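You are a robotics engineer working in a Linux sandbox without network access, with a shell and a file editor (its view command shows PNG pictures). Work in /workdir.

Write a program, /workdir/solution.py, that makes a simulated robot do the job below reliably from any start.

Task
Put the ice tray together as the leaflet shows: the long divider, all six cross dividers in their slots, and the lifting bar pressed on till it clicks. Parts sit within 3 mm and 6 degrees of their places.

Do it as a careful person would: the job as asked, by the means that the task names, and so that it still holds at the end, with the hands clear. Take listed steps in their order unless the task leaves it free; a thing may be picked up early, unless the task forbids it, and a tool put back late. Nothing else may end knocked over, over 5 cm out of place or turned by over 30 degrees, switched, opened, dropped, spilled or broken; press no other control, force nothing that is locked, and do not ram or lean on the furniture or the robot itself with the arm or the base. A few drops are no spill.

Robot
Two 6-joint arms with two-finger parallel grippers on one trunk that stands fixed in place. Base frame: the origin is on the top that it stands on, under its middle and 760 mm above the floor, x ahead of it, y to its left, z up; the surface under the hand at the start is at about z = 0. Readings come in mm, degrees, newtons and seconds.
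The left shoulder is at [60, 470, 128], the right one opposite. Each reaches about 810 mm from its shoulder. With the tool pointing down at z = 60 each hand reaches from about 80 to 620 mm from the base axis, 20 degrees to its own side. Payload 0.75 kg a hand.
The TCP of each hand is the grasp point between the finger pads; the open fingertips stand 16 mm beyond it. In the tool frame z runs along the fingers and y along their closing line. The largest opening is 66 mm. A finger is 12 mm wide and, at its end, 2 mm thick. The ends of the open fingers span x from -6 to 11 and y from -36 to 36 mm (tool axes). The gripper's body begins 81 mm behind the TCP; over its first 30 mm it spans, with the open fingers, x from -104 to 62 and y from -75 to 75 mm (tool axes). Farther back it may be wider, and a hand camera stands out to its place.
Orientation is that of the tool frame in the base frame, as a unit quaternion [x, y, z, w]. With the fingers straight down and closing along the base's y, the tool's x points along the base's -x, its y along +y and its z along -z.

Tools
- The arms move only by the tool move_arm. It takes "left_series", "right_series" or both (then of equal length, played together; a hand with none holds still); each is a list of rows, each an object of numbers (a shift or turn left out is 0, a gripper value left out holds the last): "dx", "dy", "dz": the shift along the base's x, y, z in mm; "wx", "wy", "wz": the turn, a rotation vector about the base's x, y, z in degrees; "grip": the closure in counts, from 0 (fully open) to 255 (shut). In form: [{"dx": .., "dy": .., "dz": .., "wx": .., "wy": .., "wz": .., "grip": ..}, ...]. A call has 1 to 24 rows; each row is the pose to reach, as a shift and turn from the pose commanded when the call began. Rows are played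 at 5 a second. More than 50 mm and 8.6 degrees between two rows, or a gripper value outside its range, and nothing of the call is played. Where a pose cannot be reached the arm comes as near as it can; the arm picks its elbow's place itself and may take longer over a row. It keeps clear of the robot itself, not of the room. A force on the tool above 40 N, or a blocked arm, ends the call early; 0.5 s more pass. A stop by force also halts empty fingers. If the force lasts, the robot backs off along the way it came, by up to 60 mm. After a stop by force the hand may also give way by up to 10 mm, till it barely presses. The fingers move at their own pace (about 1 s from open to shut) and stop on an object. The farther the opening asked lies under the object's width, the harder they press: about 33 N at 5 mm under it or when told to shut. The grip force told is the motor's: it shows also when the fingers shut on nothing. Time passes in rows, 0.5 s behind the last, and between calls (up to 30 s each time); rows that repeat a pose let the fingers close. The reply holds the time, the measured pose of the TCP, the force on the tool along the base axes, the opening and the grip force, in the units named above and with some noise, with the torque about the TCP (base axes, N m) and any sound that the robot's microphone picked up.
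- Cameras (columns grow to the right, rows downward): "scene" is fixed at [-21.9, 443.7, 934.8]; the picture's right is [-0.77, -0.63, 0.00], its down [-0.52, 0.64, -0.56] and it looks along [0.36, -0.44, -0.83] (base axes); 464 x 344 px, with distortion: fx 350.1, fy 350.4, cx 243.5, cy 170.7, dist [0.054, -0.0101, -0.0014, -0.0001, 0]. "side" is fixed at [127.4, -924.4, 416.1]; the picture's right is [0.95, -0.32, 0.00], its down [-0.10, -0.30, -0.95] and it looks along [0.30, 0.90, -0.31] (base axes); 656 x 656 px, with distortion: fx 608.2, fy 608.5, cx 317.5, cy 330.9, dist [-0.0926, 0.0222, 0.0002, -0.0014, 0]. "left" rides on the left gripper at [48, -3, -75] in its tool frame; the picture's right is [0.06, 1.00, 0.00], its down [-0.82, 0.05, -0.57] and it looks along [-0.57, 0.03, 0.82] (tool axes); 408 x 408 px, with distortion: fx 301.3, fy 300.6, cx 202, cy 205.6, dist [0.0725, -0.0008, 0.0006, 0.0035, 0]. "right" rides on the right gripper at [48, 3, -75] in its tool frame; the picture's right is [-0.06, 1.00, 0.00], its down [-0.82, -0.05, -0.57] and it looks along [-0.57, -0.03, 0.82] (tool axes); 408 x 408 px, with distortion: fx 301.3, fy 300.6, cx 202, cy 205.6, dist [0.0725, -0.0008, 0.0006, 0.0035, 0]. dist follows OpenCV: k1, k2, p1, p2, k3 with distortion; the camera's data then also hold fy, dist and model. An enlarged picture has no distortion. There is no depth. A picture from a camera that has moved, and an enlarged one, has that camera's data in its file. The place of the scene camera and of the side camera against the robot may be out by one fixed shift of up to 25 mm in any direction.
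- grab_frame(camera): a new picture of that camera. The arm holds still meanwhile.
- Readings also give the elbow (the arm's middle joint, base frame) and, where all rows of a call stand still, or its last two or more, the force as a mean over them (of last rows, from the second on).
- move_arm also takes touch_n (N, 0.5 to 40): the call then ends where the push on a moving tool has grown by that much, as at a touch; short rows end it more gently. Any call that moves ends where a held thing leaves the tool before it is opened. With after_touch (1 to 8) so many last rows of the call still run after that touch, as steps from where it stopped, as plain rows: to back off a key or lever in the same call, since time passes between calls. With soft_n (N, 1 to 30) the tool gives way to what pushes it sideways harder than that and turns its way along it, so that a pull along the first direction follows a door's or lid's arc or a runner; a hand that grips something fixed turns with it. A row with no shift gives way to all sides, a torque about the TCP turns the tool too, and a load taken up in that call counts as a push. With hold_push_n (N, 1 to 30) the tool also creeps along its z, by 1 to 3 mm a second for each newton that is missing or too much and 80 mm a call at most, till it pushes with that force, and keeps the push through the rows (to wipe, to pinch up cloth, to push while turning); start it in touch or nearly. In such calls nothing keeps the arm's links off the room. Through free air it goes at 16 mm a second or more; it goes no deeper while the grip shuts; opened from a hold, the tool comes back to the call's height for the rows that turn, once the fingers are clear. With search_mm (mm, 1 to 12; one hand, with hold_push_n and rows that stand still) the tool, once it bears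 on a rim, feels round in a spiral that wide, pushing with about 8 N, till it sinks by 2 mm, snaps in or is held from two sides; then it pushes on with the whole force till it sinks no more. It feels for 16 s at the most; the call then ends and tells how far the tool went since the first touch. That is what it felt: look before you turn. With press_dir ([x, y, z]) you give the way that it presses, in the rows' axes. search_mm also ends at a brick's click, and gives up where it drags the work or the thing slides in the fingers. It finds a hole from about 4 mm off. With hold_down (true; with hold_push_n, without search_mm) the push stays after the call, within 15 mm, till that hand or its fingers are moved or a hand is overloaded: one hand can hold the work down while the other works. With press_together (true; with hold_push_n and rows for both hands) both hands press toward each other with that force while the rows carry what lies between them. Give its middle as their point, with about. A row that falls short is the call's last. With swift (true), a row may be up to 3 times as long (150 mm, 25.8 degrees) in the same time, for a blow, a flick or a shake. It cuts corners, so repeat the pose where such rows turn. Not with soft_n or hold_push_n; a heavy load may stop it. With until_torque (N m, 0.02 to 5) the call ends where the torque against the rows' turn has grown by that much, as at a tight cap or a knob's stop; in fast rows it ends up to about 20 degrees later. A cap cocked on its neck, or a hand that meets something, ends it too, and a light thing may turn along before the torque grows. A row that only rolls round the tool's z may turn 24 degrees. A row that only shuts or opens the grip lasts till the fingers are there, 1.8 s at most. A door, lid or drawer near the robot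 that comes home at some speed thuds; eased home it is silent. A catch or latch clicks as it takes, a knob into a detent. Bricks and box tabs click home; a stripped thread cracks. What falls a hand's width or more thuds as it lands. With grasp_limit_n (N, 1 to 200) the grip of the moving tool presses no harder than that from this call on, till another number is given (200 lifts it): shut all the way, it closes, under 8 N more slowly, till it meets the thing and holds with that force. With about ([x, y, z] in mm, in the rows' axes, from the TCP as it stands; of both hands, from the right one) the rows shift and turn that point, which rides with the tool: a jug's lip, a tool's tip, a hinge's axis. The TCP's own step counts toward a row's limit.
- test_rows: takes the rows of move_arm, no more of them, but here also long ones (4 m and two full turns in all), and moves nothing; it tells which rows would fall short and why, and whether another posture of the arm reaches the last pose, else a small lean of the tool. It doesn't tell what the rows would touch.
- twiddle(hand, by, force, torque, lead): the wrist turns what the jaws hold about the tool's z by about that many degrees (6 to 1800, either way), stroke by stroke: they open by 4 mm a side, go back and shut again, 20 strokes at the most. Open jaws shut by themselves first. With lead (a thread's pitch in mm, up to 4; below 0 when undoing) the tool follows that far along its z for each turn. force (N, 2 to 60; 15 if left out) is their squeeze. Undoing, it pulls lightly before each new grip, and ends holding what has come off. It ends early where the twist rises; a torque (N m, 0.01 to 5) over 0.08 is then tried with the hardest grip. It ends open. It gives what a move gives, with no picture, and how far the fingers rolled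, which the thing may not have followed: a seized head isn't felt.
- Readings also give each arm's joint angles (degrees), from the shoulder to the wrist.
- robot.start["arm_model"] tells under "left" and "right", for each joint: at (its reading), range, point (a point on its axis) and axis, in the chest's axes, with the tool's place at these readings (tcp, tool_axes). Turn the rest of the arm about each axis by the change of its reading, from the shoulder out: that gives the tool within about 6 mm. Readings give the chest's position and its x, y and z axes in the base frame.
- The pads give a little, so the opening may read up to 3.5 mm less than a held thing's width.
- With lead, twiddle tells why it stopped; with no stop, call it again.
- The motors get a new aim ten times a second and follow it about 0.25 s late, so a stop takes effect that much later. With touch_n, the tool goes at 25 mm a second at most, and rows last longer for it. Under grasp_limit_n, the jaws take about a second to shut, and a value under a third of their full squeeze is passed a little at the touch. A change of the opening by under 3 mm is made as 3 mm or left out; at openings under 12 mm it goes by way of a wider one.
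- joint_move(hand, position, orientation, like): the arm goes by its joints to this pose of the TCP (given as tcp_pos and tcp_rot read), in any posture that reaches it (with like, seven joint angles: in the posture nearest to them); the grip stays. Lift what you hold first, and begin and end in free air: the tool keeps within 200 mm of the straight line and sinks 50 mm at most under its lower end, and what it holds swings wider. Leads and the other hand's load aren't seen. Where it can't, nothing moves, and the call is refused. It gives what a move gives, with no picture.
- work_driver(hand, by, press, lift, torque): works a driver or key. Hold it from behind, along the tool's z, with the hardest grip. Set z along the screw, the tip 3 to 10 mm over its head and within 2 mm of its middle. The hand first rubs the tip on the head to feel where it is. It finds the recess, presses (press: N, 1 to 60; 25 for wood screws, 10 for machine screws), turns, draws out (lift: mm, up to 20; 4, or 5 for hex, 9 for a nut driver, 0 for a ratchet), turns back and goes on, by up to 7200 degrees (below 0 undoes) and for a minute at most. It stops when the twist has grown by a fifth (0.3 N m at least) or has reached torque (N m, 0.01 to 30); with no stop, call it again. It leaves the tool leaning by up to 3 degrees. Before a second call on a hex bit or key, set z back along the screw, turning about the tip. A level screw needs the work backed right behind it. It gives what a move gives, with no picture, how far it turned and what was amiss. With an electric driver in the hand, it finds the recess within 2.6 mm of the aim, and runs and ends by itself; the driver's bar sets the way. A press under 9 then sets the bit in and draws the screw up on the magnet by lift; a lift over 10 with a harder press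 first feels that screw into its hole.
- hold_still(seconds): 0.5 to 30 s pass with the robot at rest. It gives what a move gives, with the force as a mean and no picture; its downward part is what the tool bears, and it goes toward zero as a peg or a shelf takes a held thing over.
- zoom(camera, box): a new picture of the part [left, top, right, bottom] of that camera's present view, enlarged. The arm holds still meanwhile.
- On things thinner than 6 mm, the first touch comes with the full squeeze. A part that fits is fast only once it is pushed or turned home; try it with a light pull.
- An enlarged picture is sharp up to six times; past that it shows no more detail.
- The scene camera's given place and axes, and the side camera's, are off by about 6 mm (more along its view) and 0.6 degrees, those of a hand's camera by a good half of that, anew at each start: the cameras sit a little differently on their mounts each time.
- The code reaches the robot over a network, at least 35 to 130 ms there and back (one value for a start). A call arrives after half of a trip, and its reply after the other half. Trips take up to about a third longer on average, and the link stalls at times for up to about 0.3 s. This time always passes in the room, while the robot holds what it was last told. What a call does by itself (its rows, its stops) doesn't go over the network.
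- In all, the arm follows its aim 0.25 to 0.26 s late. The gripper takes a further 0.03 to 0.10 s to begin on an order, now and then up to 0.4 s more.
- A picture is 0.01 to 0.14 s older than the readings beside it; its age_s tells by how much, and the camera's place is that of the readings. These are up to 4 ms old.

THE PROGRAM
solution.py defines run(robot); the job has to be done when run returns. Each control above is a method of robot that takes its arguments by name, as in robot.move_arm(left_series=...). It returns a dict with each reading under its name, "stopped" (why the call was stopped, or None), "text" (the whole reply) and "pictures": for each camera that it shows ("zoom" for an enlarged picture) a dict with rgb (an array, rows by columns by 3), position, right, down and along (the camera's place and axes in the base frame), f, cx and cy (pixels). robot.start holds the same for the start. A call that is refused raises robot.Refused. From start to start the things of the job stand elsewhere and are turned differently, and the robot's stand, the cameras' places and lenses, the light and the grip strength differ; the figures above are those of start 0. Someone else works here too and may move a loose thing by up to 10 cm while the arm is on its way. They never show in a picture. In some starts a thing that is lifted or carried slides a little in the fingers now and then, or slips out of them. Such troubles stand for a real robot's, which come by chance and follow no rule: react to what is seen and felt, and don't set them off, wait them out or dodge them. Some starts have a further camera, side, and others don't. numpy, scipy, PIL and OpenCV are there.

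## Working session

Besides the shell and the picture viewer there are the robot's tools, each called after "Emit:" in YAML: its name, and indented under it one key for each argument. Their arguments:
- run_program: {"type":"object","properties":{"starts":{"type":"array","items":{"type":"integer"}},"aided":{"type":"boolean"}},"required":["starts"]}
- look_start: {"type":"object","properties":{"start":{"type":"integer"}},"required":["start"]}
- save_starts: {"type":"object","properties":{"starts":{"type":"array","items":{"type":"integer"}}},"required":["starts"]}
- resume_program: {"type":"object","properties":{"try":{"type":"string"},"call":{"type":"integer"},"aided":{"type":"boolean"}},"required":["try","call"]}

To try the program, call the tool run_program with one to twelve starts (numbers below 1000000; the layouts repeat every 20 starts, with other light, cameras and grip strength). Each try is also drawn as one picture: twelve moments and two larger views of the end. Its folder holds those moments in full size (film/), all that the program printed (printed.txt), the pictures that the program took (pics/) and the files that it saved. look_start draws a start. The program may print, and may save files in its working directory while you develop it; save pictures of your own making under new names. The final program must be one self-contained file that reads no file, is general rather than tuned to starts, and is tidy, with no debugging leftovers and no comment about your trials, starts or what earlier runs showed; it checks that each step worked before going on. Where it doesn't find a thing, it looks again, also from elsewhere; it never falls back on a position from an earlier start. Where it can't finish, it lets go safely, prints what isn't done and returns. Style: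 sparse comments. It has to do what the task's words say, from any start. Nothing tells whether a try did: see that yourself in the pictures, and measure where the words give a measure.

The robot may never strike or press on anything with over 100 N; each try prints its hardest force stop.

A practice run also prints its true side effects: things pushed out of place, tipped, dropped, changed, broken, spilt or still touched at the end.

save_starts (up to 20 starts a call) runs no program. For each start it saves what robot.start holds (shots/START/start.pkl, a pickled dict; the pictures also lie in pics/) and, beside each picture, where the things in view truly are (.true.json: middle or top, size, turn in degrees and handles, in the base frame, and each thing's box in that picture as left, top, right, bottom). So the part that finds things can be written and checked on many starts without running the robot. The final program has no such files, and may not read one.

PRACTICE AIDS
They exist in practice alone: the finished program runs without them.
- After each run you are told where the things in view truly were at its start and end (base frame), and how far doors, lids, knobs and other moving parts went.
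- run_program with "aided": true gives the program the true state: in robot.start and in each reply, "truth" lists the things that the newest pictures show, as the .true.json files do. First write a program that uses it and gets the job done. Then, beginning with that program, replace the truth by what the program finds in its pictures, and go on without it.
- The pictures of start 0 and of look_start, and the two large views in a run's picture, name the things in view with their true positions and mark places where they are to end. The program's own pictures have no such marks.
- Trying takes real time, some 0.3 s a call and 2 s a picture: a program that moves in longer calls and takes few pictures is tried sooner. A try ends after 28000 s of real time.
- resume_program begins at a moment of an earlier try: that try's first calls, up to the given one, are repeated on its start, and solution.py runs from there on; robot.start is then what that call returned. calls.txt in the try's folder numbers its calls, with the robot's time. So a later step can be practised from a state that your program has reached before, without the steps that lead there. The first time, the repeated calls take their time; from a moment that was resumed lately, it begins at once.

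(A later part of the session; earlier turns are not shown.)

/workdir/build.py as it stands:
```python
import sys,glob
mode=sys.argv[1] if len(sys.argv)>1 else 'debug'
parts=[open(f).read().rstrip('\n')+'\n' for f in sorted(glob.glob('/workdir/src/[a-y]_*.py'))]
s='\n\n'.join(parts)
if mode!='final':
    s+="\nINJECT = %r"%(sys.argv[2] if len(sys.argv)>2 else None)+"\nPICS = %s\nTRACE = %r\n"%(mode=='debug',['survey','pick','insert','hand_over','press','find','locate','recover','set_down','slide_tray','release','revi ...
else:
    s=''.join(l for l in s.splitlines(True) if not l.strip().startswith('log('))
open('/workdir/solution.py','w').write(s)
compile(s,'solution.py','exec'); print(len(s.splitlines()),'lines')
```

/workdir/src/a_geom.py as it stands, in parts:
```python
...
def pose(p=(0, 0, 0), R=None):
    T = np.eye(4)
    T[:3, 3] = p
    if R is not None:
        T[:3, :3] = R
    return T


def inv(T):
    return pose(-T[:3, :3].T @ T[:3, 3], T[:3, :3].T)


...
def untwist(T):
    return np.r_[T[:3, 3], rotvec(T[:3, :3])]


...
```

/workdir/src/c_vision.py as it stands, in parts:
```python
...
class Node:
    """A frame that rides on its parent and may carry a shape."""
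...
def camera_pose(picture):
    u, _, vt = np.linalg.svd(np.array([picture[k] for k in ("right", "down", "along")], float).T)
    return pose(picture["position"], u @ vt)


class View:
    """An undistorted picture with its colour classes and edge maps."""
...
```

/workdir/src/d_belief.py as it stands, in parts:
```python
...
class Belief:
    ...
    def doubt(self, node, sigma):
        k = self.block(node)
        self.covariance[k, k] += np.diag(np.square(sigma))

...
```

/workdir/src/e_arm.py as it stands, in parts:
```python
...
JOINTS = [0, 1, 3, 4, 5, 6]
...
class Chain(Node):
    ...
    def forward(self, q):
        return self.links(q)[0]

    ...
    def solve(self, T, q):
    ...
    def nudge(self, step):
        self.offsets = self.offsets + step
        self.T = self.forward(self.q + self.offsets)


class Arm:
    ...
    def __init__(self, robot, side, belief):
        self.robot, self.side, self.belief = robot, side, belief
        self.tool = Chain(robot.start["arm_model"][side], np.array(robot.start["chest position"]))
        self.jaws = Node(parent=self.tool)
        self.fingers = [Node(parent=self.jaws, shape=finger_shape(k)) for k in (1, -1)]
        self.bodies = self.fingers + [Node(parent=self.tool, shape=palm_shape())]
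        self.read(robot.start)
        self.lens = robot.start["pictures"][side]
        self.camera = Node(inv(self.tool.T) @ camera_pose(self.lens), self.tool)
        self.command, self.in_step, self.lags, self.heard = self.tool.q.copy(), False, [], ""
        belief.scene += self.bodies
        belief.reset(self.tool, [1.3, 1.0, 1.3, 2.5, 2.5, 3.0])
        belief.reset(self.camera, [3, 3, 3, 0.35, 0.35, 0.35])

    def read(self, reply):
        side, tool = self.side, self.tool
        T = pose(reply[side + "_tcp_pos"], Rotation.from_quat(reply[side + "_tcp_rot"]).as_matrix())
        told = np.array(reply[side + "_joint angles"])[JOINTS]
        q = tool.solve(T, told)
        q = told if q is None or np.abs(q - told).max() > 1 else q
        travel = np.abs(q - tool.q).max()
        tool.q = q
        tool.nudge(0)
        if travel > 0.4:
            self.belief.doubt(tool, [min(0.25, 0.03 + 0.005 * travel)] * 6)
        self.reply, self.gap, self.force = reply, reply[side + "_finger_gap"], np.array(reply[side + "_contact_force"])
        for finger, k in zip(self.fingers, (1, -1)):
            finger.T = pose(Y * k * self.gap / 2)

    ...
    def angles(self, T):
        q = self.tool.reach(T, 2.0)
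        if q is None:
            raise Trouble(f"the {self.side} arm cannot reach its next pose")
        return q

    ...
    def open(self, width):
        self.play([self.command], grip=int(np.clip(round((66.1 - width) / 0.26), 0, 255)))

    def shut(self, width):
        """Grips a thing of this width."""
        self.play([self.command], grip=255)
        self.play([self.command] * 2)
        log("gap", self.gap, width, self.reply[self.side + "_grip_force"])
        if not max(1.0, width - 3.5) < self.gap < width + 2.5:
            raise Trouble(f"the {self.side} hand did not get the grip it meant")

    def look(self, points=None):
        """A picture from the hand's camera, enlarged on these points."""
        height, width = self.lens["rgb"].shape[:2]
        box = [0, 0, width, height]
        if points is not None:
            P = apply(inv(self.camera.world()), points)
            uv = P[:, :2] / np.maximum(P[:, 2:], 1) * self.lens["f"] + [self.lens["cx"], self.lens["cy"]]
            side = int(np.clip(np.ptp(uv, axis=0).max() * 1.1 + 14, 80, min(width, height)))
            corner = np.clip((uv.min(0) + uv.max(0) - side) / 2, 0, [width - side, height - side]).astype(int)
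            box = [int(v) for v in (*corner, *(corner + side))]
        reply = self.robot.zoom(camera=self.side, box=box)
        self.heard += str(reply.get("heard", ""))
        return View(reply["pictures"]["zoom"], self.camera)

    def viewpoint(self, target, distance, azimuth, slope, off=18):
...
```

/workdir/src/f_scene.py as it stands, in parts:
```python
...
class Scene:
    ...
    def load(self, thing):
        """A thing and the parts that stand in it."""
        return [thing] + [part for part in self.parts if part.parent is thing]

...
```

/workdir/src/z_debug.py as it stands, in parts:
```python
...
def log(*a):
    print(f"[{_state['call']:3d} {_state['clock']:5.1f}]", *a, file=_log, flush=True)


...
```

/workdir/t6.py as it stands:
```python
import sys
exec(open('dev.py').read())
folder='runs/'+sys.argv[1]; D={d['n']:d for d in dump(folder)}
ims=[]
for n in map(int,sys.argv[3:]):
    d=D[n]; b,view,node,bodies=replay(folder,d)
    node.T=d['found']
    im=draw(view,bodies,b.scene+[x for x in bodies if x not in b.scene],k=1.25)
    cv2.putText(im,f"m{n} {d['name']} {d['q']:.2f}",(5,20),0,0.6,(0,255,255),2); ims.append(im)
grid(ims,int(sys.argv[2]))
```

```bash
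cd /workdir && awk '/^\[40[0-9]/,/TROUBLE/' runs/037_start105/log.txt | cut -c1-200 | head -70
```

```text
[400 622.4] at grasp [-0.4  0.2  1.4  0.9  1.5  0. ]
[402 624.7] gap 10.8 12.0 33.6
[405 627.6] m300 R lifting  q=0.91 d=[ 2.1 -0.  -2.2 -0.6  0.8  0.2] s=[2.2 0.4 3.1 0.4 1.9 0.4] t=0.2
[405 627.6] in hand [ 2.2  0.1  2.  -0.4 -0.8  0.1]
[405 627.6] m301 R board    q=0.99 d=[-0.3 -0.1  0.4  0.4  0.1  0.1] s=[1.3 1.3 1.  0.2 0.2 0.3] t=0.2
[405 627.6] > insert lifting bar
[410 634.0] m302 L tray     q=0.81 d=[-0.8  1.7 -4.   0.3  0.3 -0.5] s=[0.6 0.6 0.2 0.1 0.1 0.2] t=0.9
[410 634.0] m303 R tray     q=0.71 d=[-2.  -4.7 -2.   0.   0.4  0.6] s=[3.  2.9 2.8 0.4 0.4 0.6] t=1.2
[410 634.0] m304 L lifting  q=0.78 d=[-7.1 -3.9 -0.5 -1.4  1.2 -0.7] s=[1.9 0.6 3.6 0.3 1.6 0.3] t=0.3
[410 634.0] m305 R lifting  q=0.68 d=[ 2.5 -0.5 -2.3 -1.2 -1.   0.4] s=[0.6 0.2 0.6 0.2 0.2 0.1] t=0.3
[410 634.0] error [-2.2  1.5 47.2 -0.5  0.2 -0.2] [-1.  -0.1  4.9 -1.4 -0.3  0.2]
[411 634.0] m306 L lifting  q=0.81 d=[-2.1 -4.2 -3.2 -0.8  0.6 -0.5] s=[0.3 0.5 0.4 0.2 0.1 0.1] t=0.2
[418 642.9] m307 L tray     q=0.80 d=[-0.  -2.3 -3.9  0.4  0.3 -0.1] s=[0.6 0.7 0.2 0.1 0.1 0.3] t=0.8
[418 642.9] m308 R tray     q=0.72 d=[-1.7 -0.8 -0.5 -0.5  0.5 -0. ] s=[0.8 0.8 0.6 0.2 0.1 0.3] t=1.2
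[418 642.9] m309 L lifting  q=0.80 d=[-3.5 -4.  -4.3 -0.2  0.1 -0.1] s=[1.7 0.5 2.7 0.3 1.6 0.2] t=0.4
[418 642.9] m310 R lifting  q=0.68 d=[ 0.9 -0.9 -0.7 -1.2 -0.2  0.4] s=[0.5 0.2 0.5 0.2 0.2 0.1] t=0.3
[418 642.9] error [-1.7 -0.8 25.1 -0.3 -0.  -0. ] [-2.3 -0.4  4.6 -2.  -0.3  0.4]
[425 651.3] m311 L tray     q=0.79 d=[-0.9 -2.9 -3.8  0.4  0.3  0. ] s=[0.6 0.7 0.2 0.1 0.1 0.2] t=2.5
[425 651.3] m312 R tray     q=0.74 d=[-0.7  0.2 -0.2 -0.   0.2 -0.2] s=[0.8 0.8 0.6 0.1 0.1 0.3] t=1.3
[425 651.3] m313 L lifting  q=0.79 d=[-2.4 -3.4 -3.  -0.4  0.1 -0.1] s=[1.7 0.5 2.7 0.2 1.6 0.2] t=0.3
[425 651.3] m314 R lifting  q=0.64 d=[ 0.9 -1.3 -0.5 -1.8 -0.2  0.2] s=[0.5 0.2 0.5 0.2 0.2 0.1] t=0.3
[425 651.3] error [-1.  -2.4 26.5 -1.6  0.1 -0.1] [-2.6 -1.2  4.5 -3.3 -0.2  0.4]
[432 661.3] m315 L tray     q=0.79 d=[-1.1 -3.2 -3.7  0.4  0.3  0.1] s=[0.6 0.6 0.2 0.1 0.  0.2] t=1.9
[432 661.3] m316 R tray     q=0.75 d=[-0.4  0.1  0.3  0.   0.2 -0.1] s=[0.7 0.7 0.5 0.1 0.1 0.2] t=1.3
[432 661.3] m317 L lifting  q=0.80 d=[-1.9 -1.8 -1.8 -0.  -0.  -0.1] s=[1.7 0.4 2.6 0.2 1.6 0.2] t=0.3
[432 661.3] m318 R lifting  q=0.68 d=[ 1.8 -0.5 -0.5 -0.7 -0.1  0.1] s=[0.4 0.2 0.4 0.2 0.2 0.1] t=0.3
[432 661.3] error [-0.2 -0.5 25.5 -0.5 -0.1 -0.1] [-2.7 -1.4  4.8 -3.7 -0.3  0.4]
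[435 670.0] m319 L tray     q=0.79 d=[-0.8 -2.9 -3.5  0.3  0.1 -0. ] s=[0.6 0.6 0.2 0.1 0.  0.2] t=1.7
[435 670.0] m320 R tray     q=0.72 d=[-1.6 -0.1  0.1 -0.5  0.4 -0.2] s=[0.7 0.7 0.5 0.1 0.1 0.2] t=1.1
[435 670.0] m321 L lifting  q=0.75 d=[-1.1  0.  -1.  -0.7 -0.   0.4] s=[1.7 0.4 2.7 0.2 1.6 0.2] t=0.3
[435 670.0] m322 R lifting  q=0.70 d=[ 1.9 -0.3 -0.1 -0.  -0.  -0. ] s=[0.4 0.2 0.4 0.2 0.2 0.1] t=0.3
[435 670.0] error [ 1.6  0.  13.7  0.2 -0.4  0.4] [-2.7 -1.5  4.7 -3.8 -0.3  0.5]
[438 678.2] m323 L tray     q=0.78 d=[ 0.5 -0.6 -3.7  0.4  0.3 -0.3] s=[0.6 0.6 0.2 0.1 0.  0.2] t=1.9
[438 678.2] m324 R tray     q=0.71 d=[-0.5  1.1  0.2 -0.5 -0.1 -0.3] s=[0.7 0.7 0.5 0.1 0.1 0.2] t=1.3
[438 678.2] m325 L lifting  q=0.77 d=[ 0.5 -0.2  0.1 -1.   0.9 -0.4] s=[1.7 0.4 2.6 0.2 1.6 0.2] t=0.4
[438 678.2] m326 R lifting  q=0.77 d=[ 0.2 -0.2 -1.   0.1 -0.3 -0. ] s=[0.4 0.2 0.4 0.2 0.2 0.1] t=0.3
[438 678.2] error [ 1.4 -0.5  3.6  0.3  0.2  0.3] [-2.5 -1.6  5.  -4.   0.2  0.4]
[441 683.4] m327 L tray     q=0.71 d=[-0.8 -2.  -4.   0.6  0.5 -0.5] s=[0.6 0.6 0.2 0.1 0.  0.2] t=2.2
[441 683.4] m328 R tray     q=0.58 d=[-0.   0.6  0.3 -0.1 -0.2 -0.4] s=[0.7 0.7 0.4 0.1 0.1 0.2] t=1.5
[441 683.4] m329 R tray     Wq=0.59 d=[-0.   0.6  0.3 -0.1 -0.2 -0.4] s=[0.7 0.7 0.4 0.1 0.1 0.2] t=2.0
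[441 683.4] m330 L lifting  q=0.79 d=[-1.1 -2.5 -2.4 -0.2  0.4 -0.8] s=[1.7 0.4 2.6 0.2 1.6 0.2] t=0.3
[441 683.4] m331 R lifting  q=0.68 d=[ 0.7 -0.5 -1.  -0.8 -0.6  0.6] s=[0.4 0.2 0.4 0.2 0.2 0.1] t=0.3
[441 683.4] error [ 1.5 -2.5 -0.3 -0.  -0.3  0.6] [-2.4 -1.9  5.  -4.5 -0.   0.5]
[444 691.1] m332 L tray     q=0.77 d=[-0.3 -1.  -3.8  0.3  0.5 -0.2] s=[0.6 0.6 0.2 0.  0.  0.2] t=1.9
[444 691.1] m333 R tray     q=0.55 d=[-0.3  0.7  0.1 -0.1 -0.1 -0.6] s=[0.6 0.6 0.3 0.1 0.1 0.2] t=1.2
[444 691.1] m334 R tray     Wq=0.56 d=[-0.2  0.7  0.1 -0.2 -0.2 -0.6] s=[0.6 0.6 0.3 0.1 0.1 0.2] t=1.9
[444 691.1] m335 L lifting  q=0.82 d=[ 0.3 -0.7 -0.7 -0.3  0.3 -0.3] s=[1.6 0.3 2.6 0.2 1.6 0.2] t=0.3
[444 691.1] m336 R lifting  q=0.75 d=[-0.7 -0.4 -0.5 -0.4 -0.1  0.6] s=[0.3 0.2 0.4 0.2 0.2 0.1] t=0.3
[444 691.1] error [ 1.6 -2.6 -0.4  0.1 -0.5  0.9] [-2.3 -2.1  4.8 -4.8  0.   0.7]
[444 691.1] TROUBLE the lifting bar did not go home
```

```bash
cd /workdir && grep " L tray\|> " runs/037_start105/log.txt | awk '/pick cross divider 5/{f=1} f' | cut -c1-150 | head -60
```

```text
[290 443.9] > pick cross divider 5
[306 468.1] > insert cross divider 5
[310 474.9] m211 L tray     q=0.83 d=[-0.8 -1.   1.5 -0.3  0.2  0.1] s=[3.3 2.4 2.9 0.5 0.3 0.5] t=0.8
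[315 480.9] m216 L tray     q=0.80 d=[-0.7  0.2 -1.5  0.1  0.   0. ] s=[0.8 0.7 0.6 0.1 0.1 0.3] t=0.6
[319 489.9] m220 L tray     q=0.85 d=[-0.8 -0.5 -0.3 -0.3  0.3  0. ] s=[0.8 0.7 0.7 0.1 0.1 0.3] t=0.7
[322 494.2] m224 L tray     q=0.79 d=[-0.8 -0.5  0.3 -0.3  0.5 -0. ] s=[0.7 0.7 0.5 0.1 0.1 0.2] t=1.0
[322 494.2] > release cross divider 5
[327 500.9] m229 L tray     q=0.88 d=[ 0.5  0.3 -1.2  0.3  0.4  0.1] s=[1.2 1.1 1.1 0.2 0.1 0.3] t=1.0
[327 500.9] > pick cross divider 6
[345 527.5] > insert cross divider 6
[351 536.0] m240 L tray     q=0.80 d=[-1.4 -1.4 -0.3 -0.1  0.5  0.2] s=[3.3 2.4 3.  0.5 0.3 0.5] t=1.3
[358 544.0] m245 L tray     q=0.81 d=[-0.7 -0.3 -0.2 -0.3  0.3 -0. ] s=[0.8 0.7 0.6 0.1 0.1 0.3] t=0.6
[362 548.3] m249 L tray     q=0.81 d=[-0.5 -0.3 -0.3 -0.2  0.2  0. ] s=[0.7 0.6 0.4 0.1 0.1 0.2] t=0.5
[366 556.8] m253 L tray     q=0.82 d=[-0.3  0.3 -0.4  0.   0.4 -0.2] s=[0.8 0.7 0.6 0.1 0.1 0.2] t=0.5
[369 560.2] m257 L tray     q=0.85 d=[-0.5  0.4  0.1  0.3  0.2 -0.3] s=[0.7 0.7 0.5 0.1 0.1 0.2] t=0.4
[369 560.2] > release cross divider 6
[374 566.0] m262 L tray     q=0.88 d=[ 0.6 -0.3 -1.8  0.2  0.1  0. ] s=[1.3 1.1 1.1 0.2 0.1 0.3] t=0.6
[374 566.0] > review
[377 572.1] m264 L tray     q=0.86 d=[ 1.8  2.7 -0.5  0.5  0.2 -0.1] s=[3.5 2.6 3.1 0.4 0.4 0.4] t=1.0
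[380 572.1] m266 L tray     q=0.85 d=[ 0.5  0.5  0.5  0.3  0.1 -0.3] s=[0.7 0.8 0.5 0.1 0.1 0.3] t=0.9
[380 572.1] > locate lifting bar
[388 599.2] > pick lifting bar
[405 627.6] > insert lifting bar
[410 634.0] m302 L tray     q=0.81 d=[-0.8  1.7 -4.   0.3  0.3 -0.5] s=[0.6 0.6 0.2 0.1 0.1 0.2] t=0.9
[418 642.9] m307 L tray     q=0.80 d=[-0.  -2.3 -3.9  0.4  0.3 -0.1] s=[0.6 0.7 0.2 0.1 0.1 0.3] t=0.8
[425 651.3] m311 L tray     q=0.79 d=[-0.9 -2.9 -3.8  0.4  0.3  0. ] s=[0.6 0.7 0.2 0.1 0.1 0.2] t=2.5
[432 661.3] m315 L tray     q=0.79 d=[-1.1 -3.2 -3.7  0.4  0.3  0.1] s=[0.6 0.6 0.2 0.1 0.  0.2] t=1.9
[435 670.0] m319 L tray     q=0.79 d=[-0.8 -2.9 -3.5  0.3  0.1 -0. ] s=[0.6 0.6 0.2 0.1 0.  0.2] t=1.7
[438 678.2] m323 L tray     q=0.78 d=[ 0.5 -0.6 -3.7  0.4  0.3 -0.3] s=[0.6 0.6 0.2 0.1 0.  0.2] t=1.9
[441 683.4] m327 L tray     q=0.71 d=[-0.8 -2.  -4.   0.6  0.5 -0.5] s=[0.6 0.6 0.2 0.1 0.  0.2] t=2.2
[444 691.1] m332 L tray     q=0.77 d=[-0.3 -1.  -3.8  0.3  0.5 -0.2] s=[0.6 0.6 0.2 0.  0.  0.2] t=1.9
[444 691.1] > withdraw
[448 710.6] > recover 
[449 710.6] m337 L tray     q=0.82 d=[-5.9 -9.7 11.2 -1.3  0.8 -0. ] s=[3.4 2.7 3.4 0.4 0.3 0.4] t=0.8
[449 710.6] > insert lifting bar
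[454 715.2] m338 L tray     q=0.84 d=[ 0.3 -0.2 -0.9  0.4  0.1  0.1] s=[0.6 0.7 0.5 0.1 0.1 0.2] t=0.8
[462 723.9] m343 L tray     q=0.81 d=[ 0.9  0.3 -1.1  0.3 -0.  -0. ] s=[0.6 0.8 0.4 0.1 0.1 0.3] t=1.1
[465 728.7] m347 L tray     q=0.82 d=[ 0.3  0.  -1.1  0.3 -0.  -0. ] s=[0.6 0.7 0.3 0.1 0.1 0.2] t=1.1
[468 736.8] m351 L tray     q=0.77 d=[ 1.2  2.7 -0.9  0.   0.2 -0.2] s=[0.6 0.7 0.3 0.1 0.1 0.2] t=1.7
[471 745.2] m355 L tray     q=0.73 d=[ 0.7  1.9 -1.7  0.4 -0.  -0.4] s=[0.6 0.7 0.2 0.1 0.1 0.2] t=2.4
[474 752.9] m360 L tray     q=0.76 d=[ 1.9  1.2 -1.7  0.4 -0.1  0. ] s=[0.6 0.7 0.2 0.1 0.  0.2] t=1.6
[477 760.4] m365 L tray     q=0.73 d=[ 2.   2.5 -1.7  0.5 -0.  -0.7] s=[0.6 0.6 0.2 0.1 0.  0.2] t=1.6
[477 760.4] > withdraw
[480 776.2] > recover 
[481 776.2] m370 L tray     q=0.84 d=[ 1.4 -0.8 -2.   0.3 -0.2  0.2] s=[0.6 0.6 0.2 0.1 0.  0.2] t=1.0
[481 776.2] > set_down lifting bar
[485 789.5] > slide_tray 
[492 798.1] m371 L tray     q=0.83 d=[ 0.9 -1.1 -2.2  0.4 -0.2  0.1] s=[0.5 0.6 0.2 0.1 0.  0.2] t=1.0
[495 802.3] m373 L tray     q=0.82 d=[ 1.2 -0.9 -2.   0.3 -0.1 -0. ] s=[0.7 0.7 0.2 0.1 0.  0.3] t=0.8
[505 815.3] m376 L tray     q=0.78 d=[ 0.7  0.6 -2.2  0.3  0.   0.1] s=[1.4 1.2 0.4 0.1 0.1 0.3] t=1.5
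[505 815.3] > find board 
[508 823.0] > locate lifting bar
[516 838.8] > pick lifting bar
[533 863.9] > insert lifting bar
[541 876.3] m397 L tray     q=0.75 d=[ 1.  -1.2 -1.9  0.3 -0.   0. ] s=[0.6 0.6 0.3 0.1 0.1 0.2] t=1.8
[548 885.6] m402 L tray     q=0.75 d=[ 1.3 -0.4 -1.3  0.3  0.  -0.2] s=[0.6 0.8 0.3 0.1 0.1 0.3] t=2.0
[551 890.6] m406 L tray     q=0.76 d=[ 0.5 -0.4 -1.   0.3 -0.  -0.1] s=[0.6 0.7 0.3 0.1 0.  0.2] t=2.1
[554 899.8] m410 L tray     q=0.79 d=[ 0.3  0.2 -0.5  0.4  0.2 -0.2] s=[0.6 0.7 0.2 0.1 0.  0.2] t=2.3
[557 911.2] m415 L tray     q=0.76 d=[ 1.6  1.7 -0.5  0.3 -0.  -0.1] s=[0.6 0.6 0.2 0.1 0.  0.2] t=2.4
[560 919.4] m420 L tray     q=0.76 d=[-0.3 -0.1 -0.4  0.3  0.  -0.2] s=[0.6 0.6 0.2 0.1 0.  0.2] t=1.7
```

```bash
cd /workdir && ls runs/037_start105/pics | sed -n '1,6p'; python3 - <<'EOF'
import json,glob,numpy as np
np.set_printoptions(precision=2,suppress=True)
fs=sorted(glob.glob('runs/037_start105/pics/*zoom*.json'))
fs=[f for f in fs if 'true' not in f]
print(len(fs))
j=json.load(open(fs[0])); print(j)
calls=[l.split() for l in open('runs/037_start105/calls.txt')]
z=[c for c in calls if c[-1]=='zoom' or (len(c)>3 and c[3]=='zoom')]
print(len(z), z[:2])
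for f,c in zip(fs,z):
    if 366<=int(c[0])<=466:
        j=json.load(open(f))
        if j['position'][1]>100: print(c[0],f[-14:],np.array(j['position']),np.array(j['along'])*100)
EOF
```

```text
000_left.json
000_left.png
000_right.json
000_right.png
000_scene.json
000_scene.png
216
{'position': [293.5, 237.6, 332.5], 'right': [-0.0578, 0.9983, 0.0055], 'down': [0.8221, 0.0445, 0.5676], 'along': [0.5664, 0.0374, -0.8233], 'f': 310.0, 'cx': 203.3, 'cy': 205.7, 'age_s': 0.078}
216 [['2', '1.1', 's', 'zoom'], ['4', '2.3', 's', 'zoom']]
377 /420_zoom.json [308.6 290.7 271.2] [-14.98 -92.43 -35.11]
379 /422_zoom.json [308.3 290.8 271.2] [-14.93 -92.45 -35.1 ]
409 /454_zoom.json [306.7 291.7 273.8] [-14.23 -92.73 -34.61]
411 /456_zoom.json [306.7 291.7 273.9] [-14.22 -92.74 -34.6 ]
417 /462_zoom.json [306.6 291.8 274. ] [-14.2  -92.75 -34.58]
424 /470_zoom.json [306.5 291.8 274.2] [-14.18 -92.76 -34.56]
431 /477_zoom.json [306.6 291.8 274.5] [-14.17 -92.77 -34.54]
434 /480_zoom.json [306.5 291.9 274.6] [-14.15 -92.78 -34.53]
437 /483_zoom.json [306.5 291.9 274.6] [-14.14 -92.78 -34.52]
440 /486_zoom.json [306.5 291.9 274.7] [-14.13 -92.79 -34.51]
443 /490_zoom.json [306.4 291.9 274.8] [-14.12 -92.79 -34.5 ]
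449 /496_zoom.json [ 36.9 223.3 265.8] [ 67.32 -57.89 -46.02]
453 /500_zoom.json [ 36.9 223.5 265.9] [ 67.29 -57.97 -45.95]
455 /502_zoom.json [ 36.9 223.6 266. ] [ 67.28 -58.02 -45.91]
461 /508_zoom.json [ 37.  223.6 266.2] [ 67.23 -58.15 -45.82]
464 /512_zoom.json [ 37.  223.7 266.4] [ 67.22 -58.21 -45.75]
```

```bash
cd /workdir && python3 - <<'EOF'
def edit(p,*pairs):
    s=open(p).read()
    for a,b in pairs:
        assert s.count(a)==1,(s.count(a),a)
        s=s.replace(a,b)
    open(p,'w').write(s)
edit('src/e_arm.py',('''        self.camera = Node(inv(self.tool.T) @ camera_pose(self.lens), self.tool)
''','''        self.mount = inv(self.tool.T) @ camera_pose(self.lens)
        self.camera = Node(self.mount, self.tool)
'''),('''    def read(self, reply):
        side, tool = self.side, self.tool
        T = pose(reply[side + "_tcp_pos"], Rotation.from_quat(reply[side + "_tcp_rot"]).as_matrix())
        told = np.array(reply[side + "_joint angles"])[JOINTS]
        q = tool.solve(T, told)
        q = told if q is None or np.abs(q - told).max() > 1 else q
        travel = np.abs(q - tool.q).max()
        tool.q = q
        tool.nudge(0)
        if travel > 0.4:
            self.belief.doubt(tool, [min(0.25, 0.03 + 0.005 * travel)] * 6)
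        self.reply, self.gap, self.force = reply, reply[side + "_finger_gap"], np.array(reply[side + "_contact_force"])
''','''    def track(self, T, near):
        """Takes in the tool's pose as the motors tell it, with the joints at about these angles."""
        tool, q = self.tool, self.tool.solve(T, near)
        q = near if q is None or np.abs(q - near).max() > 3 else q
        travel = np.abs(q - tool.q).max()
        tool.q = q
        tool.nudge(0)
        if travel > 0.4:
            self.belief.doubt(tool, [min(0.25, 0.03 + 0.005 * travel)] * 6)

    def read(self, reply):
        side = self.side
        self.track(pose(reply[side + "_tcp_pos"], Rotation.from_quat(reply[side + "_tcp_rot"]).as_matrix()),
                   np.array(reply[side + "_joint angles"])[JOINTS])
        log("read", side, untwist(inv(self.tool.forward(np.array(reply[side + "_joint angles"])[JOINTS])) @ self.tool.forward(self.tool.q)) * 10) if False else None
        self.gap, self.force = reply[side + "_finger_gap"], np.array(reply[side + "_contact_force"])
'''),('''        log("gap", self.gap, width, self.reply[self.side + "_grip_force"])
''','''        log("gap", self.gap, width)
'''),('''        return View(reply["pictures"]["zoom"], self.camera)
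''','''        picture = reply["pictures"]["zoom"]
        log("m0 creep", self.side, untwist(inv(self.tool.forward(self.tool.q)) @ camera_pose(picture) @ inv(self.mount)) * [1, 1, 1, 10, 10, 10])
        self.track(camera_pose(picture) @ inv(self.mount), self.tool.q)  # a resting arm creeps
        return View(picture, self.camera)
'''))
s=open('src/e_arm.py').read()
s=''.join(l for l in s.splitlines(True) if 'log("read"' not in l)
open('src/e_arm.py','w').write(s)
EOF
grep -n "\.reply" src/*.py; python3 build.py nopics; python3 - <<'EOF'
import pickle
d=pickle.load(open('/workdir/shots/17/start.pkl','rb'))
print(d['left_tcp_rot'],d['left_tcp_pos'],d['left_joint angles'],{k:v for k,v in d['pictures']['left'].items() if k!='rgb'})
EOF
```

```text
1999 lines
[0.001, 1.0, 0.004, -0.002] [291.1, 202.7, 311.7] [49.2, 1.4, 0.0, 72.1, 0.0, 107.0, 49.1] {'position': array([242.9, 199.9, 386.4]), 'right': array([-0.0576,  0.9983,  0.0076]), 'down': array([0.8193, 0.0429, 0.5719]), 'along': array([ 0.5706,  0.0392, -0.8204]), 'f': 301.3, 'cx': 202.0, 'cy': 205.6, 'fy': 300.6, 'dist': array([ 0.0725, -0.0008,  0.0006,  0.0035,  0.    ]), 'model': 'radial', 'age_s': 0.046}
```

Emit:
run_program:
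  starts: [105,107]

```text
start 105: the program ran to its end; ended at 717 s after 464 calls; force stops 0; side effects: none; picture: runs/038_start105/film.png
truly, at the start (base frame, mm): ice tray middle [339.0, -9.0, 18.0], turned -135.0 degrees; long divider middle [338.0, -310.0, 31.0], turned -90.0 degrees; cross divider middle [308.0, 355.0, 34.0], turned 0.0 degrees; cross divider middle [308.0, 317.0, 34.0], turned 0.0 degrees; cross divider middle [308.0, 279.0, 34.0], turned 0.0 degrees; cross divider middle [308.0, 241.0, 34.0], turned 0.0 degrees; cross divider middle [308.0, 203.0, 34.0], turned 0.0 degrees; cross divider middle [308.0, 165.0, 34.0], turned 0.0 degrees; lifting bar middle [278.0, -310.0, 34.0], turned -90.0 degrees; divider rack middle [308.0, 260.0, 11.0], turned -90.0 degrees; coffee mill crank middle [650.0, -14.0, 237.0], turned to 0.0 degrees (shut 0.0, open 360.0); drying board middle [308.0, -310.0, 11.0], turned -90.0 degrees; nutcracker lever middle [667.0, 412.0, 200.0], turned to 100.0 degrees (shut 0.0, open 100.0); nutcracker middle [527.0, 412.0, 29.0], turned -90.0 degrees; crisper box middle [475.0, 556.0, 86.0], turned -90.0 degrees; ice tray leaflet middle [631.0, -353.0, 133.0], turned -87.0 degrees
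truly, at the end (base frame, mm): ice tray middle [335.0, -13.0, 18.0], turned -134.0 degrees; long divider middle [335.0, -14.0, 25.0], turned -134.0 degrees; cross divider middle [394.0, 47.0, 28.0], turned 136.0 degrees; cross divider middle [371.0, 23.0, 28.0], turned 136.0 degrees; cross divider middle [347.0, -1.0, 28.0], turned -44.0 degrees; cross divider middle [323.0, -26.0, 28.0], turned -44.0 degrees; cross divider middle [299.0, -50.0, 28.0], turned -44.0 degrees; cross divider middle [276.0, -74.0, 28.0], turned -44.0 degrees; lifting bar middle [336.0, -15.0, 50.0], turned -134.0 degrees; drying board middle [310.0, -310.0, 11.0], turned -90.0 degrees; divider rack middle [308.0, 258.0, 11.0], turned -90.0 degrees; ice tray leaflet middle [631.0, -353.0, 133.0], turned -87.0 degrees; nutcracker middle [527.0, 412.0, 29.0], turned -90.0 degrees; nutcracker lever middle [667.0, 412.0, 200.0], turned to 100.0 degrees (shut 0.0, open 100.0); coffee mill crank middle [650.0, -14.0, 237.0], turned to 0.0 degrees (shut 0.0, open 360.0); crisper box middle [475.0, 556.0, 86.0], turned -90.0 degrees
truly, parts that move: coffee mill crank turns from 0 (shut) to 360 (open) degrees: 0 at the start, 0 to 0 on the way, 0 at the end; nutcracker lever turns from 0 (shut) to 100 (open) degrees: 100 at the start, 100 to 100 on the way, 100 at the end
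The ice tray is assembled.

start 107: the program ran to its end; ended at 822 s after 511 calls; force stops 0; side effects: none; picture: runs/038_start107/film.png
truly, at the start (base frame, mm): ice tray middle [341.0, -30.0, 18.0], turned -37.0 degrees; long divider middle [330.0, -294.0, 31.0], turned -90.0 degrees; cross divider middle [283.0, 320.0, 34.0], turned 4.0 degrees; cross divider middle [286.0, 282.0, 34.0], turned 4.0 degrees; cross divider middle [289.0, 244.0, 34.0], turned 4.0 degrees; cross divider middle [292.0, 206.0, 34.0], turned 4.0 degrees; cross divider middle [295.0, 169.0, 34.0], turned 4.0 degrees; cross divider middle [298.0, 131.0, 34.0], turned 4.0 degrees; lifting bar middle [270.0, -294.0, 34.0], turned -90.0 degrees; divider rack middle [290.0, 225.0, 11.0], turned -86.0 degrees; coffee mill crank middle [650.0, -14.0, 237.0], turned to 0.0 degrees (shut 0.0, open 360.0); drying board middle [300.0, -294.0, 11.0], turned -90.0 degrees; ice tray leaflet middle [634.0, -319.0, 133.0], turned -82.0 degrees; nutcracker lever middle [667.0, 412.0, 200.0], turned to 100.0 degrees (shut 0.0, open 100.0); nutcracker middle [527.0, 412.0, 29.0], turned -90.0 degrees
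truly, at the end (base frame, mm): ice tray middle [346.0, -37.0, 18.0], turned -36.0 degrees; long divider middle [346.0, -37.0, 25.0], turned -36.0 degrees; cross divider middle [277.0, 13.0, 28.0], turned 54.0 degrees; cross divider middle [305.0, -7.0, 28.0], turned 54.0 degrees; cross divider middle [332.0, -27.0, 28.0], turned -126.0 degrees; cross divider middle [360.0, -47.0, 28.0], turned -126.0 degrees; cross divider middle [388.0, -67.0, 28.0], turned -126.0 degrees; cross divider middle [415.0, -87.0, 28.0], turned -126.0 degrees; lifting bar middle [346.0, -37.0, 50.0], turned -36.0 degrees; drying board middle [299.0, -294.0, 11.0], turned -90.0 degrees; divider rack middle [289.0, 236.0, 11.0], turned -86.0 degrees; ice tray leaflet middle [634.0, -319.0, 133.0], turned -82.0 degrees; coffee mill crank middle [650.0, -14.0, 237.0], turned to 0.0 degrees (shut 0.0, open 360.0); folded white t-shirt middle [271.0, -370.0, -174.0], turned -89.0 degrees; nutcracker middle [527.0, 412.0, 29.0], turned -90.0 degrees; nutcracker lever middle [667.0, 412.0, 200.0], turned to 100.0 degrees (shut 0.0, open 100.0)
truly, parts that move: coffee mill crank turns from 0 (shut) to 360 (open) degrees: 0 at the start, 0 to 0 on the way, 0 at the end; nutcracker lever turns from 0 (shut) to 100 (open) degrees: 100 at the start, 100 to 100 on the way, 100 at the end
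Trying again: the lifting bar did not go home.
Trying again: the lifting bar did not go home.
The ice tray is assembled.
```

```bash
cd /workdir && grep "creep" runs/038_start107/log.txt | sed -n '1,4p;60,84p' | cut -c1-120;  grep -v creep runs/038_start107/log.txt | awk '/> pick lifting/{f=1} f' | cut -c1-170 | grep -v "> withdraw\|> recover\|> find\|\] grasp\|> review\|seated" | head -96
```

```text
[  2   0.9] m0 creep left [-0.   0.   0.1  0.9  0.7  0. ]
[  4   1.9] m0 creep right [ 0.   0.   0.2  0.7 -0.7  0.2]
[  7   6.4] m0 creep right [ 0.1 -0.   0.3  0.1 -0.2  0.1]
[ 10  10.3] m0 creep left [ 0.3  0.1 -0.   0.5 -0.6  0.2]
[176 248.3] m0 creep left [ 0.7 -1.3  0.1 -0.  -0.4  0.8]
[180 253.5] m0 creep right [-0.   0.  -0.1 -0.   0.   0. ]
[181 253.5] m0 creep left [ 0.5 -1.  -1.3 -0.1  0.6  0.4]
[184 261.1] m0 creep left [ 0.2  0.1  0.8 -0.4 -0.5 -0.6]
[189 267.0] m0 creep left [ 0.  -0.2  0.2  0.3 -0.9  0.7]
[191 268.7] m0 creep left [ 0.1  0.2  0.3 -0.4  0.   0.2]
[199 277.8] m0 creep left [ 0.   0.1 -0.1  0.5 -0.2  0.5]
[202 283.9] m0 creep right [ 0.  -0.   0.  -0.1 -0.   0.2]
[203 283.9] m0 creep left [ 0.6 -0.6  0.6 -0.4 -0.7  0.3]
[204 283.9] m0 creep right [ 0. -0.  0. -0. -0.  0.]
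[206 286.6] m0 creep right [ 0. -0.  0. -0. -0.  0.]
[207 286.6] m0 creep left [ 0.7 -1.   0.  -0.1 -0.5  0.2]
[210 294.6] m0 creep right [ 0. -0. -0. -0. -0.  0.]
[211 294.6] m0 creep left [ 0.3 -0.7  0.2 -0.1 -1.3  0.1]
[213 298.1] m0 creep right [ 0.  -0.   0.  -0.  -0.   0.1]
[214 298.1] m0 creep left [ 0.6 -1.2  0.3 -0.  -0.4  0.3]
[218 303.7] m0 creep right [-0.  -0.  -0.  -0.  -0.   0.1]
[219 303.7] m0 creep left [ 0.6 -0.9 -0.2  0.2 -0.1 -0.3]
[222 311.3] m0 creep left [ 0.4 -0.  -0.2  0.1  0.1  0. ]
[225 315.2] m0 creep left [0.3 0.1 0.2 0.1 0.7 0.9]
[227 316.9] m0 creep left [ 0.3  0.1  0.3 -0.2  0.2  1.1]
[235 325.7] m0 creep left [ 0.2 -0.1 -0.1  0.4 -0.7  1.1]
[241 337.1] m0 creep right [ 0.  -0.   0.  -0.  -0.   0.2]
[242 337.1] m0 creep left [ 1.  -1.2  0.2 -0.2  0.3  0.6]
[243 337.1] m0 creep right [-0.  0. -0. -0. -0.  0.]
[356 501.3] > pick lifting bar
[359 513.8] m267 R board    q=0.96 d=[ 0.2  0.3  0.8  0.2 -0.2 -0.1] s=[2.3 2.4 2.  0.4 0.4 0.4] t=0.3
[359 513.8] m268 R lifting  q=0.90 d=[  7.   -0.4 -10.8  -1.3  -2.2   0.2] s=[2.3 2.3 2.1 3.  1.5 1.1] t=0.2
[362 517.8] m269 R board    q=0.98 d=[ 0.3  0.4 -0.3 -0.1  0.1 -0. ] s=[1.  1.  0.8 0.2 0.2 0.3] t=0.2
[362 517.8] m270 R lifting  q=0.87 d=[ 1.4  0.6 -5.4  1.3 -0.4 -0.2] s=[0.7 0.5 1.9 0.3 0.3 0.2] t=0.3
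[364 519.4] m271 R board    q=0.98 d=[-0.1  0.1 -0.3  0.  -0.  -0. ] s=[0.6 0.6 0.4 0.1 0.1 0.2] t=0.2
[364 519.4] m272 R lifting  q=0.91 d=[ 1.3 -0.  -4.7  0.3  0.9 -0.1] s=[0.6 0.3 1.7 0.2 0.2 0.1] t=0.2
[367 523.3] at grasp [-0.3  0.4 -1.6 -1.3  2.  -0.1]
[369 525.2] gap 11.0 12.0
[372 528.0] m273 R lifting  q=0.87 d=[-0.5  1.  -0.3  2.   1.4 -0.4] s=[2.2 0.4 3.1 0.4 1.9 0.4] t=0.2
[372 528.0] in hand [ 0.3  0.7 -1.6  1.6 -0.5 -0.3]
[372 528.0] m274 R board    q=0.98 d=[ 0.1 -3.   1.1  0.2 -0.1  0. ] s=[1.2 1.3 1.  0.2 0.2 0.3] t=0.2
[372 528.0] > insert lifting bar
[378 535.6] m275 L tray     q=0.92 d=[ 0.1  0.5 -0.1  0.2 -0.  -0.1] s=[0.7 0.7 0.5 0.1 0.1 0.2] t=1.2
[378 535.6] m276 R tray     q=0.44 d=[ 5.1 -1.1 -1.5 -0.1  0.4  0.3] s=[3.5 2.5 3.  0.5 0.3 0.6] t=1.6
[378 535.6] m277 R tray     Wq=0.46 d=[ 5.1 -1.2 -1.5 -0.1  0.4  0.3] s=[3.5 2.5 3.  0.5 0.3 0.6] t=2.7
[378 535.6] m278 L lifting  q=0.94 d=[-1.1  0.2  5.1 -0.1  0.7  0.1] s=[3.8 1.9 4.6 0.5 1.7 0.5] t=0.3
[378 535.6] m279 R lifting  q=0.74 d=[-1.   0.1 -0.9  0.2 -0.4 -0.2] s=[1.6 0.2 2.2 0.2 0.3 0.2] t=0.4
[378 535.6] error [-1.4  1.9 47.2  0.1  0.5  0.2] [-1.3  0.7  0.5  1.7 -0.2 -0.4]
[379 535.6] m280 L lifting  q=0.88 d=[ 1.  -1.4  3.4 -0.4  0.1  0.3] s=[1.2 1.3 1.1 0.3 0.1 0.2] t=0.3
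[386 547.6] m281 L tray     q=0.92 d=[-0.2  0.3  0.2  0.1  0.1 -0. ] s=[0.8 0.8 0.3 0.1 0.1 0.3] t=1.0
[386 547.6] m282 R tray     q=0.47 d=[ 5.2 -1.8  1.   0.4  0.1  0.3] s=[1.8 1.7 2.  0.3 0.2 0.3] t=1.5
[386 547.6] m283 R tray     Wq=0.49 d=[ 5.2 -1.8  0.9  0.4  0.1  0.3] s=[1.8 1.7 2.  0.3 0.2 0.3] t=2.4
[386 547.6] m284 L lifting  q=0.90 d=[ 0.6 -1.   0.7  0.1  0.2  0.1] s=[2.1 1.4 2.9 0.3 1.6 0.2] t=0.3
[386 547.6] m285 R lifting  q=0.71 d=[-0.4  0.1  1.   0.2 -0.1 -0.1] s=[1.1 0.2 1.8 0.2 0.2 0.1] t=0.3
[386 547.6] error [-0.8  0.3 25.4  0.1  0.1 -0.1] [-1.9  0.7  0.5  1.8 -0.1 -0.4]
[389 557.8] m286 L tray     q=0.91 d=[-0.3  0.8  0.3  0.1  0.  -0.1] s=[0.8 0.8 0.3 0.1 0.1 0.3] t=1.2
[389 557.8] m287 R tray     q=0.36 d=[ 5.  -1.8  0.7 -0.1  0.   0.4] s=[1.5 1.5 1.8 0.3 0.2 0.3] t=1.6
[389 557.8] m288 R tray     Wq=0.38 d=[ 5.  -1.7  0.7 -0.1  0.   0.4] s=[1.5 1.5 1.8 0.3 0.2 0.3] t=2.6
[389 557.8] m289 L lifting  q=0.91 d=[ 1.8 -1.3  1.7  0.1 -0.2 -0.3] s=[2.  1.2 2.9 0.3 1.6 0.2] t=0.3
[389 557.8] m290 R lifting  q=0.49 d=[-5.2 -0.2  4.4 -1.5  0.6  0.2] s=[0.9 0.2 1.7 0.2 0.2 0.1] t=0.4
[389 557.8] error [-0.6  0.7 11.7  0.1 -0.2  0. ] [-1.3  0.7  1.   1.8 -0.3 -0.5]
[392 568.6] m291 L tray     q=0.87 d=[-1.2  3.9 -0.   0.2 -0.  -0.1] s=[0.8 0.8 0.3 0.1 0.  0.3] t=1.1
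[392 568.6] m292 R tray     q=0.36 d=[ 4.7 -1.4  0.6 -0.   0.   0.2] s=[1.5 1.4 1.8 0.2 0.2 0.3] t=1.5
[392 568.6] m293 R tray     Wq=0.38 d=[ 4.7 -1.4  0.6 -0.   0.   0.2] s=[1.5 1.4 1.8 0.2 0.2 0.3] t=2.3
[392 568.6] m294 L lifting  q=0.89 d=[ 1.1 -0.6  0.6  0.2  0.5  0.5] s=[2.  1.2 2.9 0.3 1.6 0.2] t=0.3
[392 568.6] m295 R lifting  q=0.63 d=[-7.  -0.3  5.7 -1.7  0.6  0.1] s=[1.1 0.2 1.7 0.2 0.2 0.2] t=0.3
[392 568.6] error [-2.7  3.1 -1.1 -0.7  0.3  0.4] [-5.6  0.6  2.7  0.9  0.3 -0.3]
[395 575.3] m296 L tray     q=0.89 d=[-1.3  2.7  0.1  0.2  0.  -0.1] s=[0.8 0.8 0.2 0.1 0.  0.3] t=1.2
[395 575.3] m297 R tray     q=0.35 d=[ 2.1 -4.7 -3.7 -0.9  0.2  0.4] s=[1.5 1.3 1.7 0.2 0.1 0.3] t=1.6
[395 575.3] m298 R tray     Wq=0.36 d=[ 2.1 -4.7 -3.7 -0.8  0.2  0.4] s=[1.5 1.3 1.7 0.2 0.1 0.3] t=1.8
[395 575.3] m299 L lifting  q=0.87 d=[ 1.6 -2.4  2.3  0.3  0.1  0.2] s=[1.9 1.  2.8 0.2 1.6 0.2] t=0.2
[395 575.3] m300 R lifting  q=0.72 d=[-2.9 -0.3  5.  -1.1  0.4 -0.1] s=[0.9 0.2 1.7 0.2 0.2 0.1] t=0.3
[395 575.3] error [-3.3  3.6 -1.3 -0.2  0.3  0.5] [-7.3  0.4  3.9  0.5  0.5 -0.2]
[398 581.6] m301 L tray     q=0.85 d=[-2.4  4.5  0.2  0.1  0.  -0.4] s=[0.8 0.8 0.2 0.1 0.  0.3] t=1.1
[398 581.6] m302 R tray     q=0.24 d=[ 2.6 -3.3 -2.4 -0.1  0.1  0.2] s=[1.4 1.2 1.6 0.2 0.1 0.3] t=1.5
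[398 581.6] m303 R tray     Wq=0.34 d=[ 1.6 -5.1 -5.5 -1.1  0.3  0.5] s=[1.4 1.2 1.6 0.2 0.1 0.3] t=2.8
[398 581.6] m304 L lifting  q=0.85 d=[ 2.6 -2.1  2.6 -0.2  0.3  0.4] s=[1.9 1.  2.8 0.2 1.6 0.2] t=0.4
[398 581.6] m305 R lifting  q=0.67 d=[-1.1 -0.1  2.4 -0.1 -0.3 -0.1] s=[0.8 0.2 1.6 0.2 0.2 0.1] t=0.4
[398 581.6] error [-2.8  4.3 -3.3 -0.1  0.1  0.5] [-7.2  0.3  4.5  0.4  0.5 -0.2]
[398 581.6] TROUBLE the lifting bar did not go home
[402 597.7] m306 L tray     q=0.92 d=[-1.3 -0.8 -0.2  0.1  0.1 -0. ] s=[0.8 0.8 0.2 0.1 0.  0.3] t=0.9
[402 597.7] > insert lifting bar
[408 603.1] m307 L tray     q=0.93 d=[ 0.1 -0.  -0.3  0.2  0.   0. ] s=[0.6 0.6 0.2 0.1 0.  0.2] t=1.1
[408 603.1] m308 R tray     q=0.39 d=[ 2.1 -5.3 -5.7 -0.7  0.2  0.7] s=[1.9 1.5 2.1 0.3 0.2 0.3] t=1.5
[408 603.1] m309 R tray     Wq=0.41 d=[ 2.1 -5.4 -5.6 -0.7  0.2  0.7] s=[1.9 1.5 2.1 0.3 0.2 0.3] t=2.8
[408 603.1] m310 L lifting  q=0.91 d=[ 2.6 -2.3  2.7 -0.2 -0.4 -0.4] s=[2.3 1.1 3.1 0.3 1.6 0.2] t=0.3
[408 603.1] m311 R lifting  q=0.75 d=[ 3.6  0.4 -2.8  0.8 -0.3 -0.2] s=[1.2 0.2 1.9 0.2 0.2 0.1] t=0.4
[408 603.1] error [ 1.2  0.6 42.6 -0.1 -0.4 -0.5] [-4.5  0.5  5.   0.7  0.  -0.4]
[409 603.1] m312 L lifting  q=0.90 d=[ 1.7 -1.4  2.5 -0.2  0.1  0.1] s=[0.9 1.  0.8 0.2 0.1 0.1] t=0.2
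[416 614.9] m313 L tray     q=0.91 d=[ 0.1 -0.1 -0.2  0.2  0.1 -0. ] s=[0.7 0.7 0.2 0.  0.  0.3] t=1.2
[416 614.9] m314 R tray     q=0.45 d=[ 3.7 -4.  -4.6  0.   0.1  0.5] s=[1.6 1.4 1.9 0.3 0.2 0.3] t=1.6
[416 614.9] m315 R tray     Wq=0.48 d=[ 3.7 -4.  -4.6  0.1  0.1  0.5] s=[1.6 1.4 1.9 0.3 0.2 0.3] t=2.7
[416 614.9] m316 L lifting  q=0.93 d=[ 1.5 -1.9  1.3  0.   0.1 -0. ] s=[2.  1.1 2.9 0.3 1.6 0.2] t=0.3
[416 614.9] m317 R lifting  q=0.71 d=[-2.7 -0.1  1.7 -0.3  0.5  0.1] s=[1.  0.2 1.8 0.2 0.2 0.1] t=0.4
[416 614.9] error [-0.7  0.7 26.8  0.1  0.2  0.1] [-6.6  0.5  4.7  0.6  0.4 -0.4]
[419 625.6] m318 L tray     q=0.89 d=[-0.   2.6 -0.1  0.1  0.  -0.2] s=[0.7 0.7 0.2 0.  0.  0.3] t=1.3
[419 625.6] m319 R tray     q=0.41 d=[ 2.  -4.9 -5.6 -0.9  0.4  0.6] s=[1.4 1.3 1.8 0.2 0.1 0.3] t=1.7
[419 625.6] m320 R tray     Wq=0.43 d=[ 2.  -4.8 -5.6 -0.9  0.4  0.6] s=[1.4 1.3 1.8 0.2 0.1 0.3] t=2.8
[419 625.6] m321 L lifting  q=0.92 d=[ 2.6 -2.7  2.4  0.1 -0.1 -0.1] s=[1.9 1.  2.8 0.3 1.6 0.2] t=0.3
[419 625.6] m322 R lifting  q=0.58 d=[-1.2 -0.1  2.  -0.3  0.3  0.2] s=[0.9 0.2 1.7 0.2 0.2 0.1] t=0.4
[419 625.6] error [-2.2  1.6 12.1 -0.2 -0.   0.1] [-7.3  0.4  5.   0.5  0.5 -0.3]
[422 636.9] m323 L tray     q=0.89 d=[-0.6  4.1 -0.1  0.2  0.1 -0.3] s=[0.7 0.7 0.2 0.  0.  0.3] t=1.1
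[422 636.9] m324 R tray     q=0.30 d=[ 1.6 -4.9 -6.3 -1.1  0.4  0.2] s=[1.3 1.2 1.7 0.2 0.1 0.3] t=1.5
[422 636.9] m325 R tray     Wq=0.32 d=[ 1.6 -4.9 -6.3 -1.1  0.4  0.2] s=[1.3 1.2 1.7 0.2 0.1 0.3] t=2.2
[422 636.9] m326 L lifting  q=0.92 d=[ 2.  -1.6  1.6 -0.5  0.3  0.5] s=[1.9 0.9 2.8 0.2 1.6 0.2] t=0.2
[422 636.9] m327 R lifting  q=0.63 d=[-1.6 -0.1  2.1 -0.1 -0.1  0. ] s=[0.8 0.2 1.6 0.2 0.2 0.1] t=0.3
[422 636.9] error [-0.8  2.8  0.4 -0.4  0.1  0.5] [-7.5  0.4  5.1  0.4  0.5 -0.2]
[425 643.4] m328 L tray     q=0.89 d=[-0.6  2.1 -0.1  0.1  0.1 -0.3] s=[0.7 0.7 0.2 0.  0.  0.3] t=1.0
[425 643.4] m329 R tray     q=0.27 d=[ 1.5 -3.5 -3.2 -0.7  0.1  0.5] s=[1.3 1.1 1.6 0.2 0.1 0.3] t=1.3
[425 643.4] m330 R tray     Wq=0.35 d=[ 0.8 -4.8 -6.1 -1.   0.3  0.4] s=[1.3 1.1 1.6 0.2 0.1 0.3] t=2.6
[425 643.4] m331 L lifting  q=0.91 d=[ 1.3 -1.3  1.4 -0.4  0.2  0.3] s=[1.9 0.9 2.8 0.2 1.6 0.2] t=0.3
[425 643.4] m332 R lifting  q=0.65 d=[-0.9 -0.   1.9  0.  -0.2 -0. ] s=[0.8 0.2 1.6 0.2 0.2 0.1] t=0.4
[425 643.4] error [-0.7  2.7  0.5 -0.1  0.1  0.7] [-7.7  0.3  5.2  0.3  0.5 -0.1]
[428 650.1] m333 L tray     q=0.85 d=[-1.6  5.3 -0.1  0.1  0.1 -0.4] s=[0.7 0.7 0.2 0.  0.  0.3] t=1.1
[428 650.1] m334 R tray     q=0.27 d=[ 0.7 -2.5 -3.1 -0.1  0.1  0.5] s=[1.3 1.1 1.6 0.2 0.1 0.3] t=1.5
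[428 650.1] m335 R tray     Wq=0.30 d=[-0.  -3.8 -5.3 -0.6  0.4  0.6] s=[1.3 1.1 1.6 0.2 0.1 0.3] t=2.3
[428 650.1] m336 L lifting  q=0.87 d=[ 1.4 -1.6  1.6 -0.4 -0.1 -0.1] s=[1.9 0.9 2.8 0.2 1.6 0.2] t=0.3
[428 650.1] m337 R lifting  q=0.66 d=[-0.2 -0.1  1.7  0.  -0.7 -0. ] s=[0.8 0.2 1.5 0.2 0.2 0.1] t=0.3
[428 650.1] error [-3.2  3.4 -2.7 -0.8 -0.2  0.2] [-7.4  0.3  5.   0.2 -0.  -0.2]
[428 650.1] TROUBLE the lifting bar did not go home
[432 665.5] m338 L tray     q=0.92 d=[-0.3 -0.6  0.3  0.   0.2 -0.3] s=[0.7 0.7 0.1 0.  0.  0.3] t=1.1
[432 665.5] > insert lifting bar
[439 674.1] m339 L tray     q=0.91 d=[-0.2  0.2  0.1  0.2  0.2 -0.1] s=[0.5 0.5 0.1 0.  0.  0.2] t=1.3
[439 674.1] m340 R tray     q=0.39 d=[ 0.3 -3.7 -6.  -0.4  0.7  0.8] s=[2.  1.6 2.2 0.3 0.2 0.3] t=1.7
[439 674.1] m341 R tray     Wq=0.41 d=[ 0.3 -3.8 -6.  -0.5  0.7  0.8] s=[2.  1.6 2.2 0.3 0.2 0.3] t=2.8
```

```bash
cd /workdir && python3 t6.py 038_start107 2 276 287 286 290
```

```text
(no output)
```

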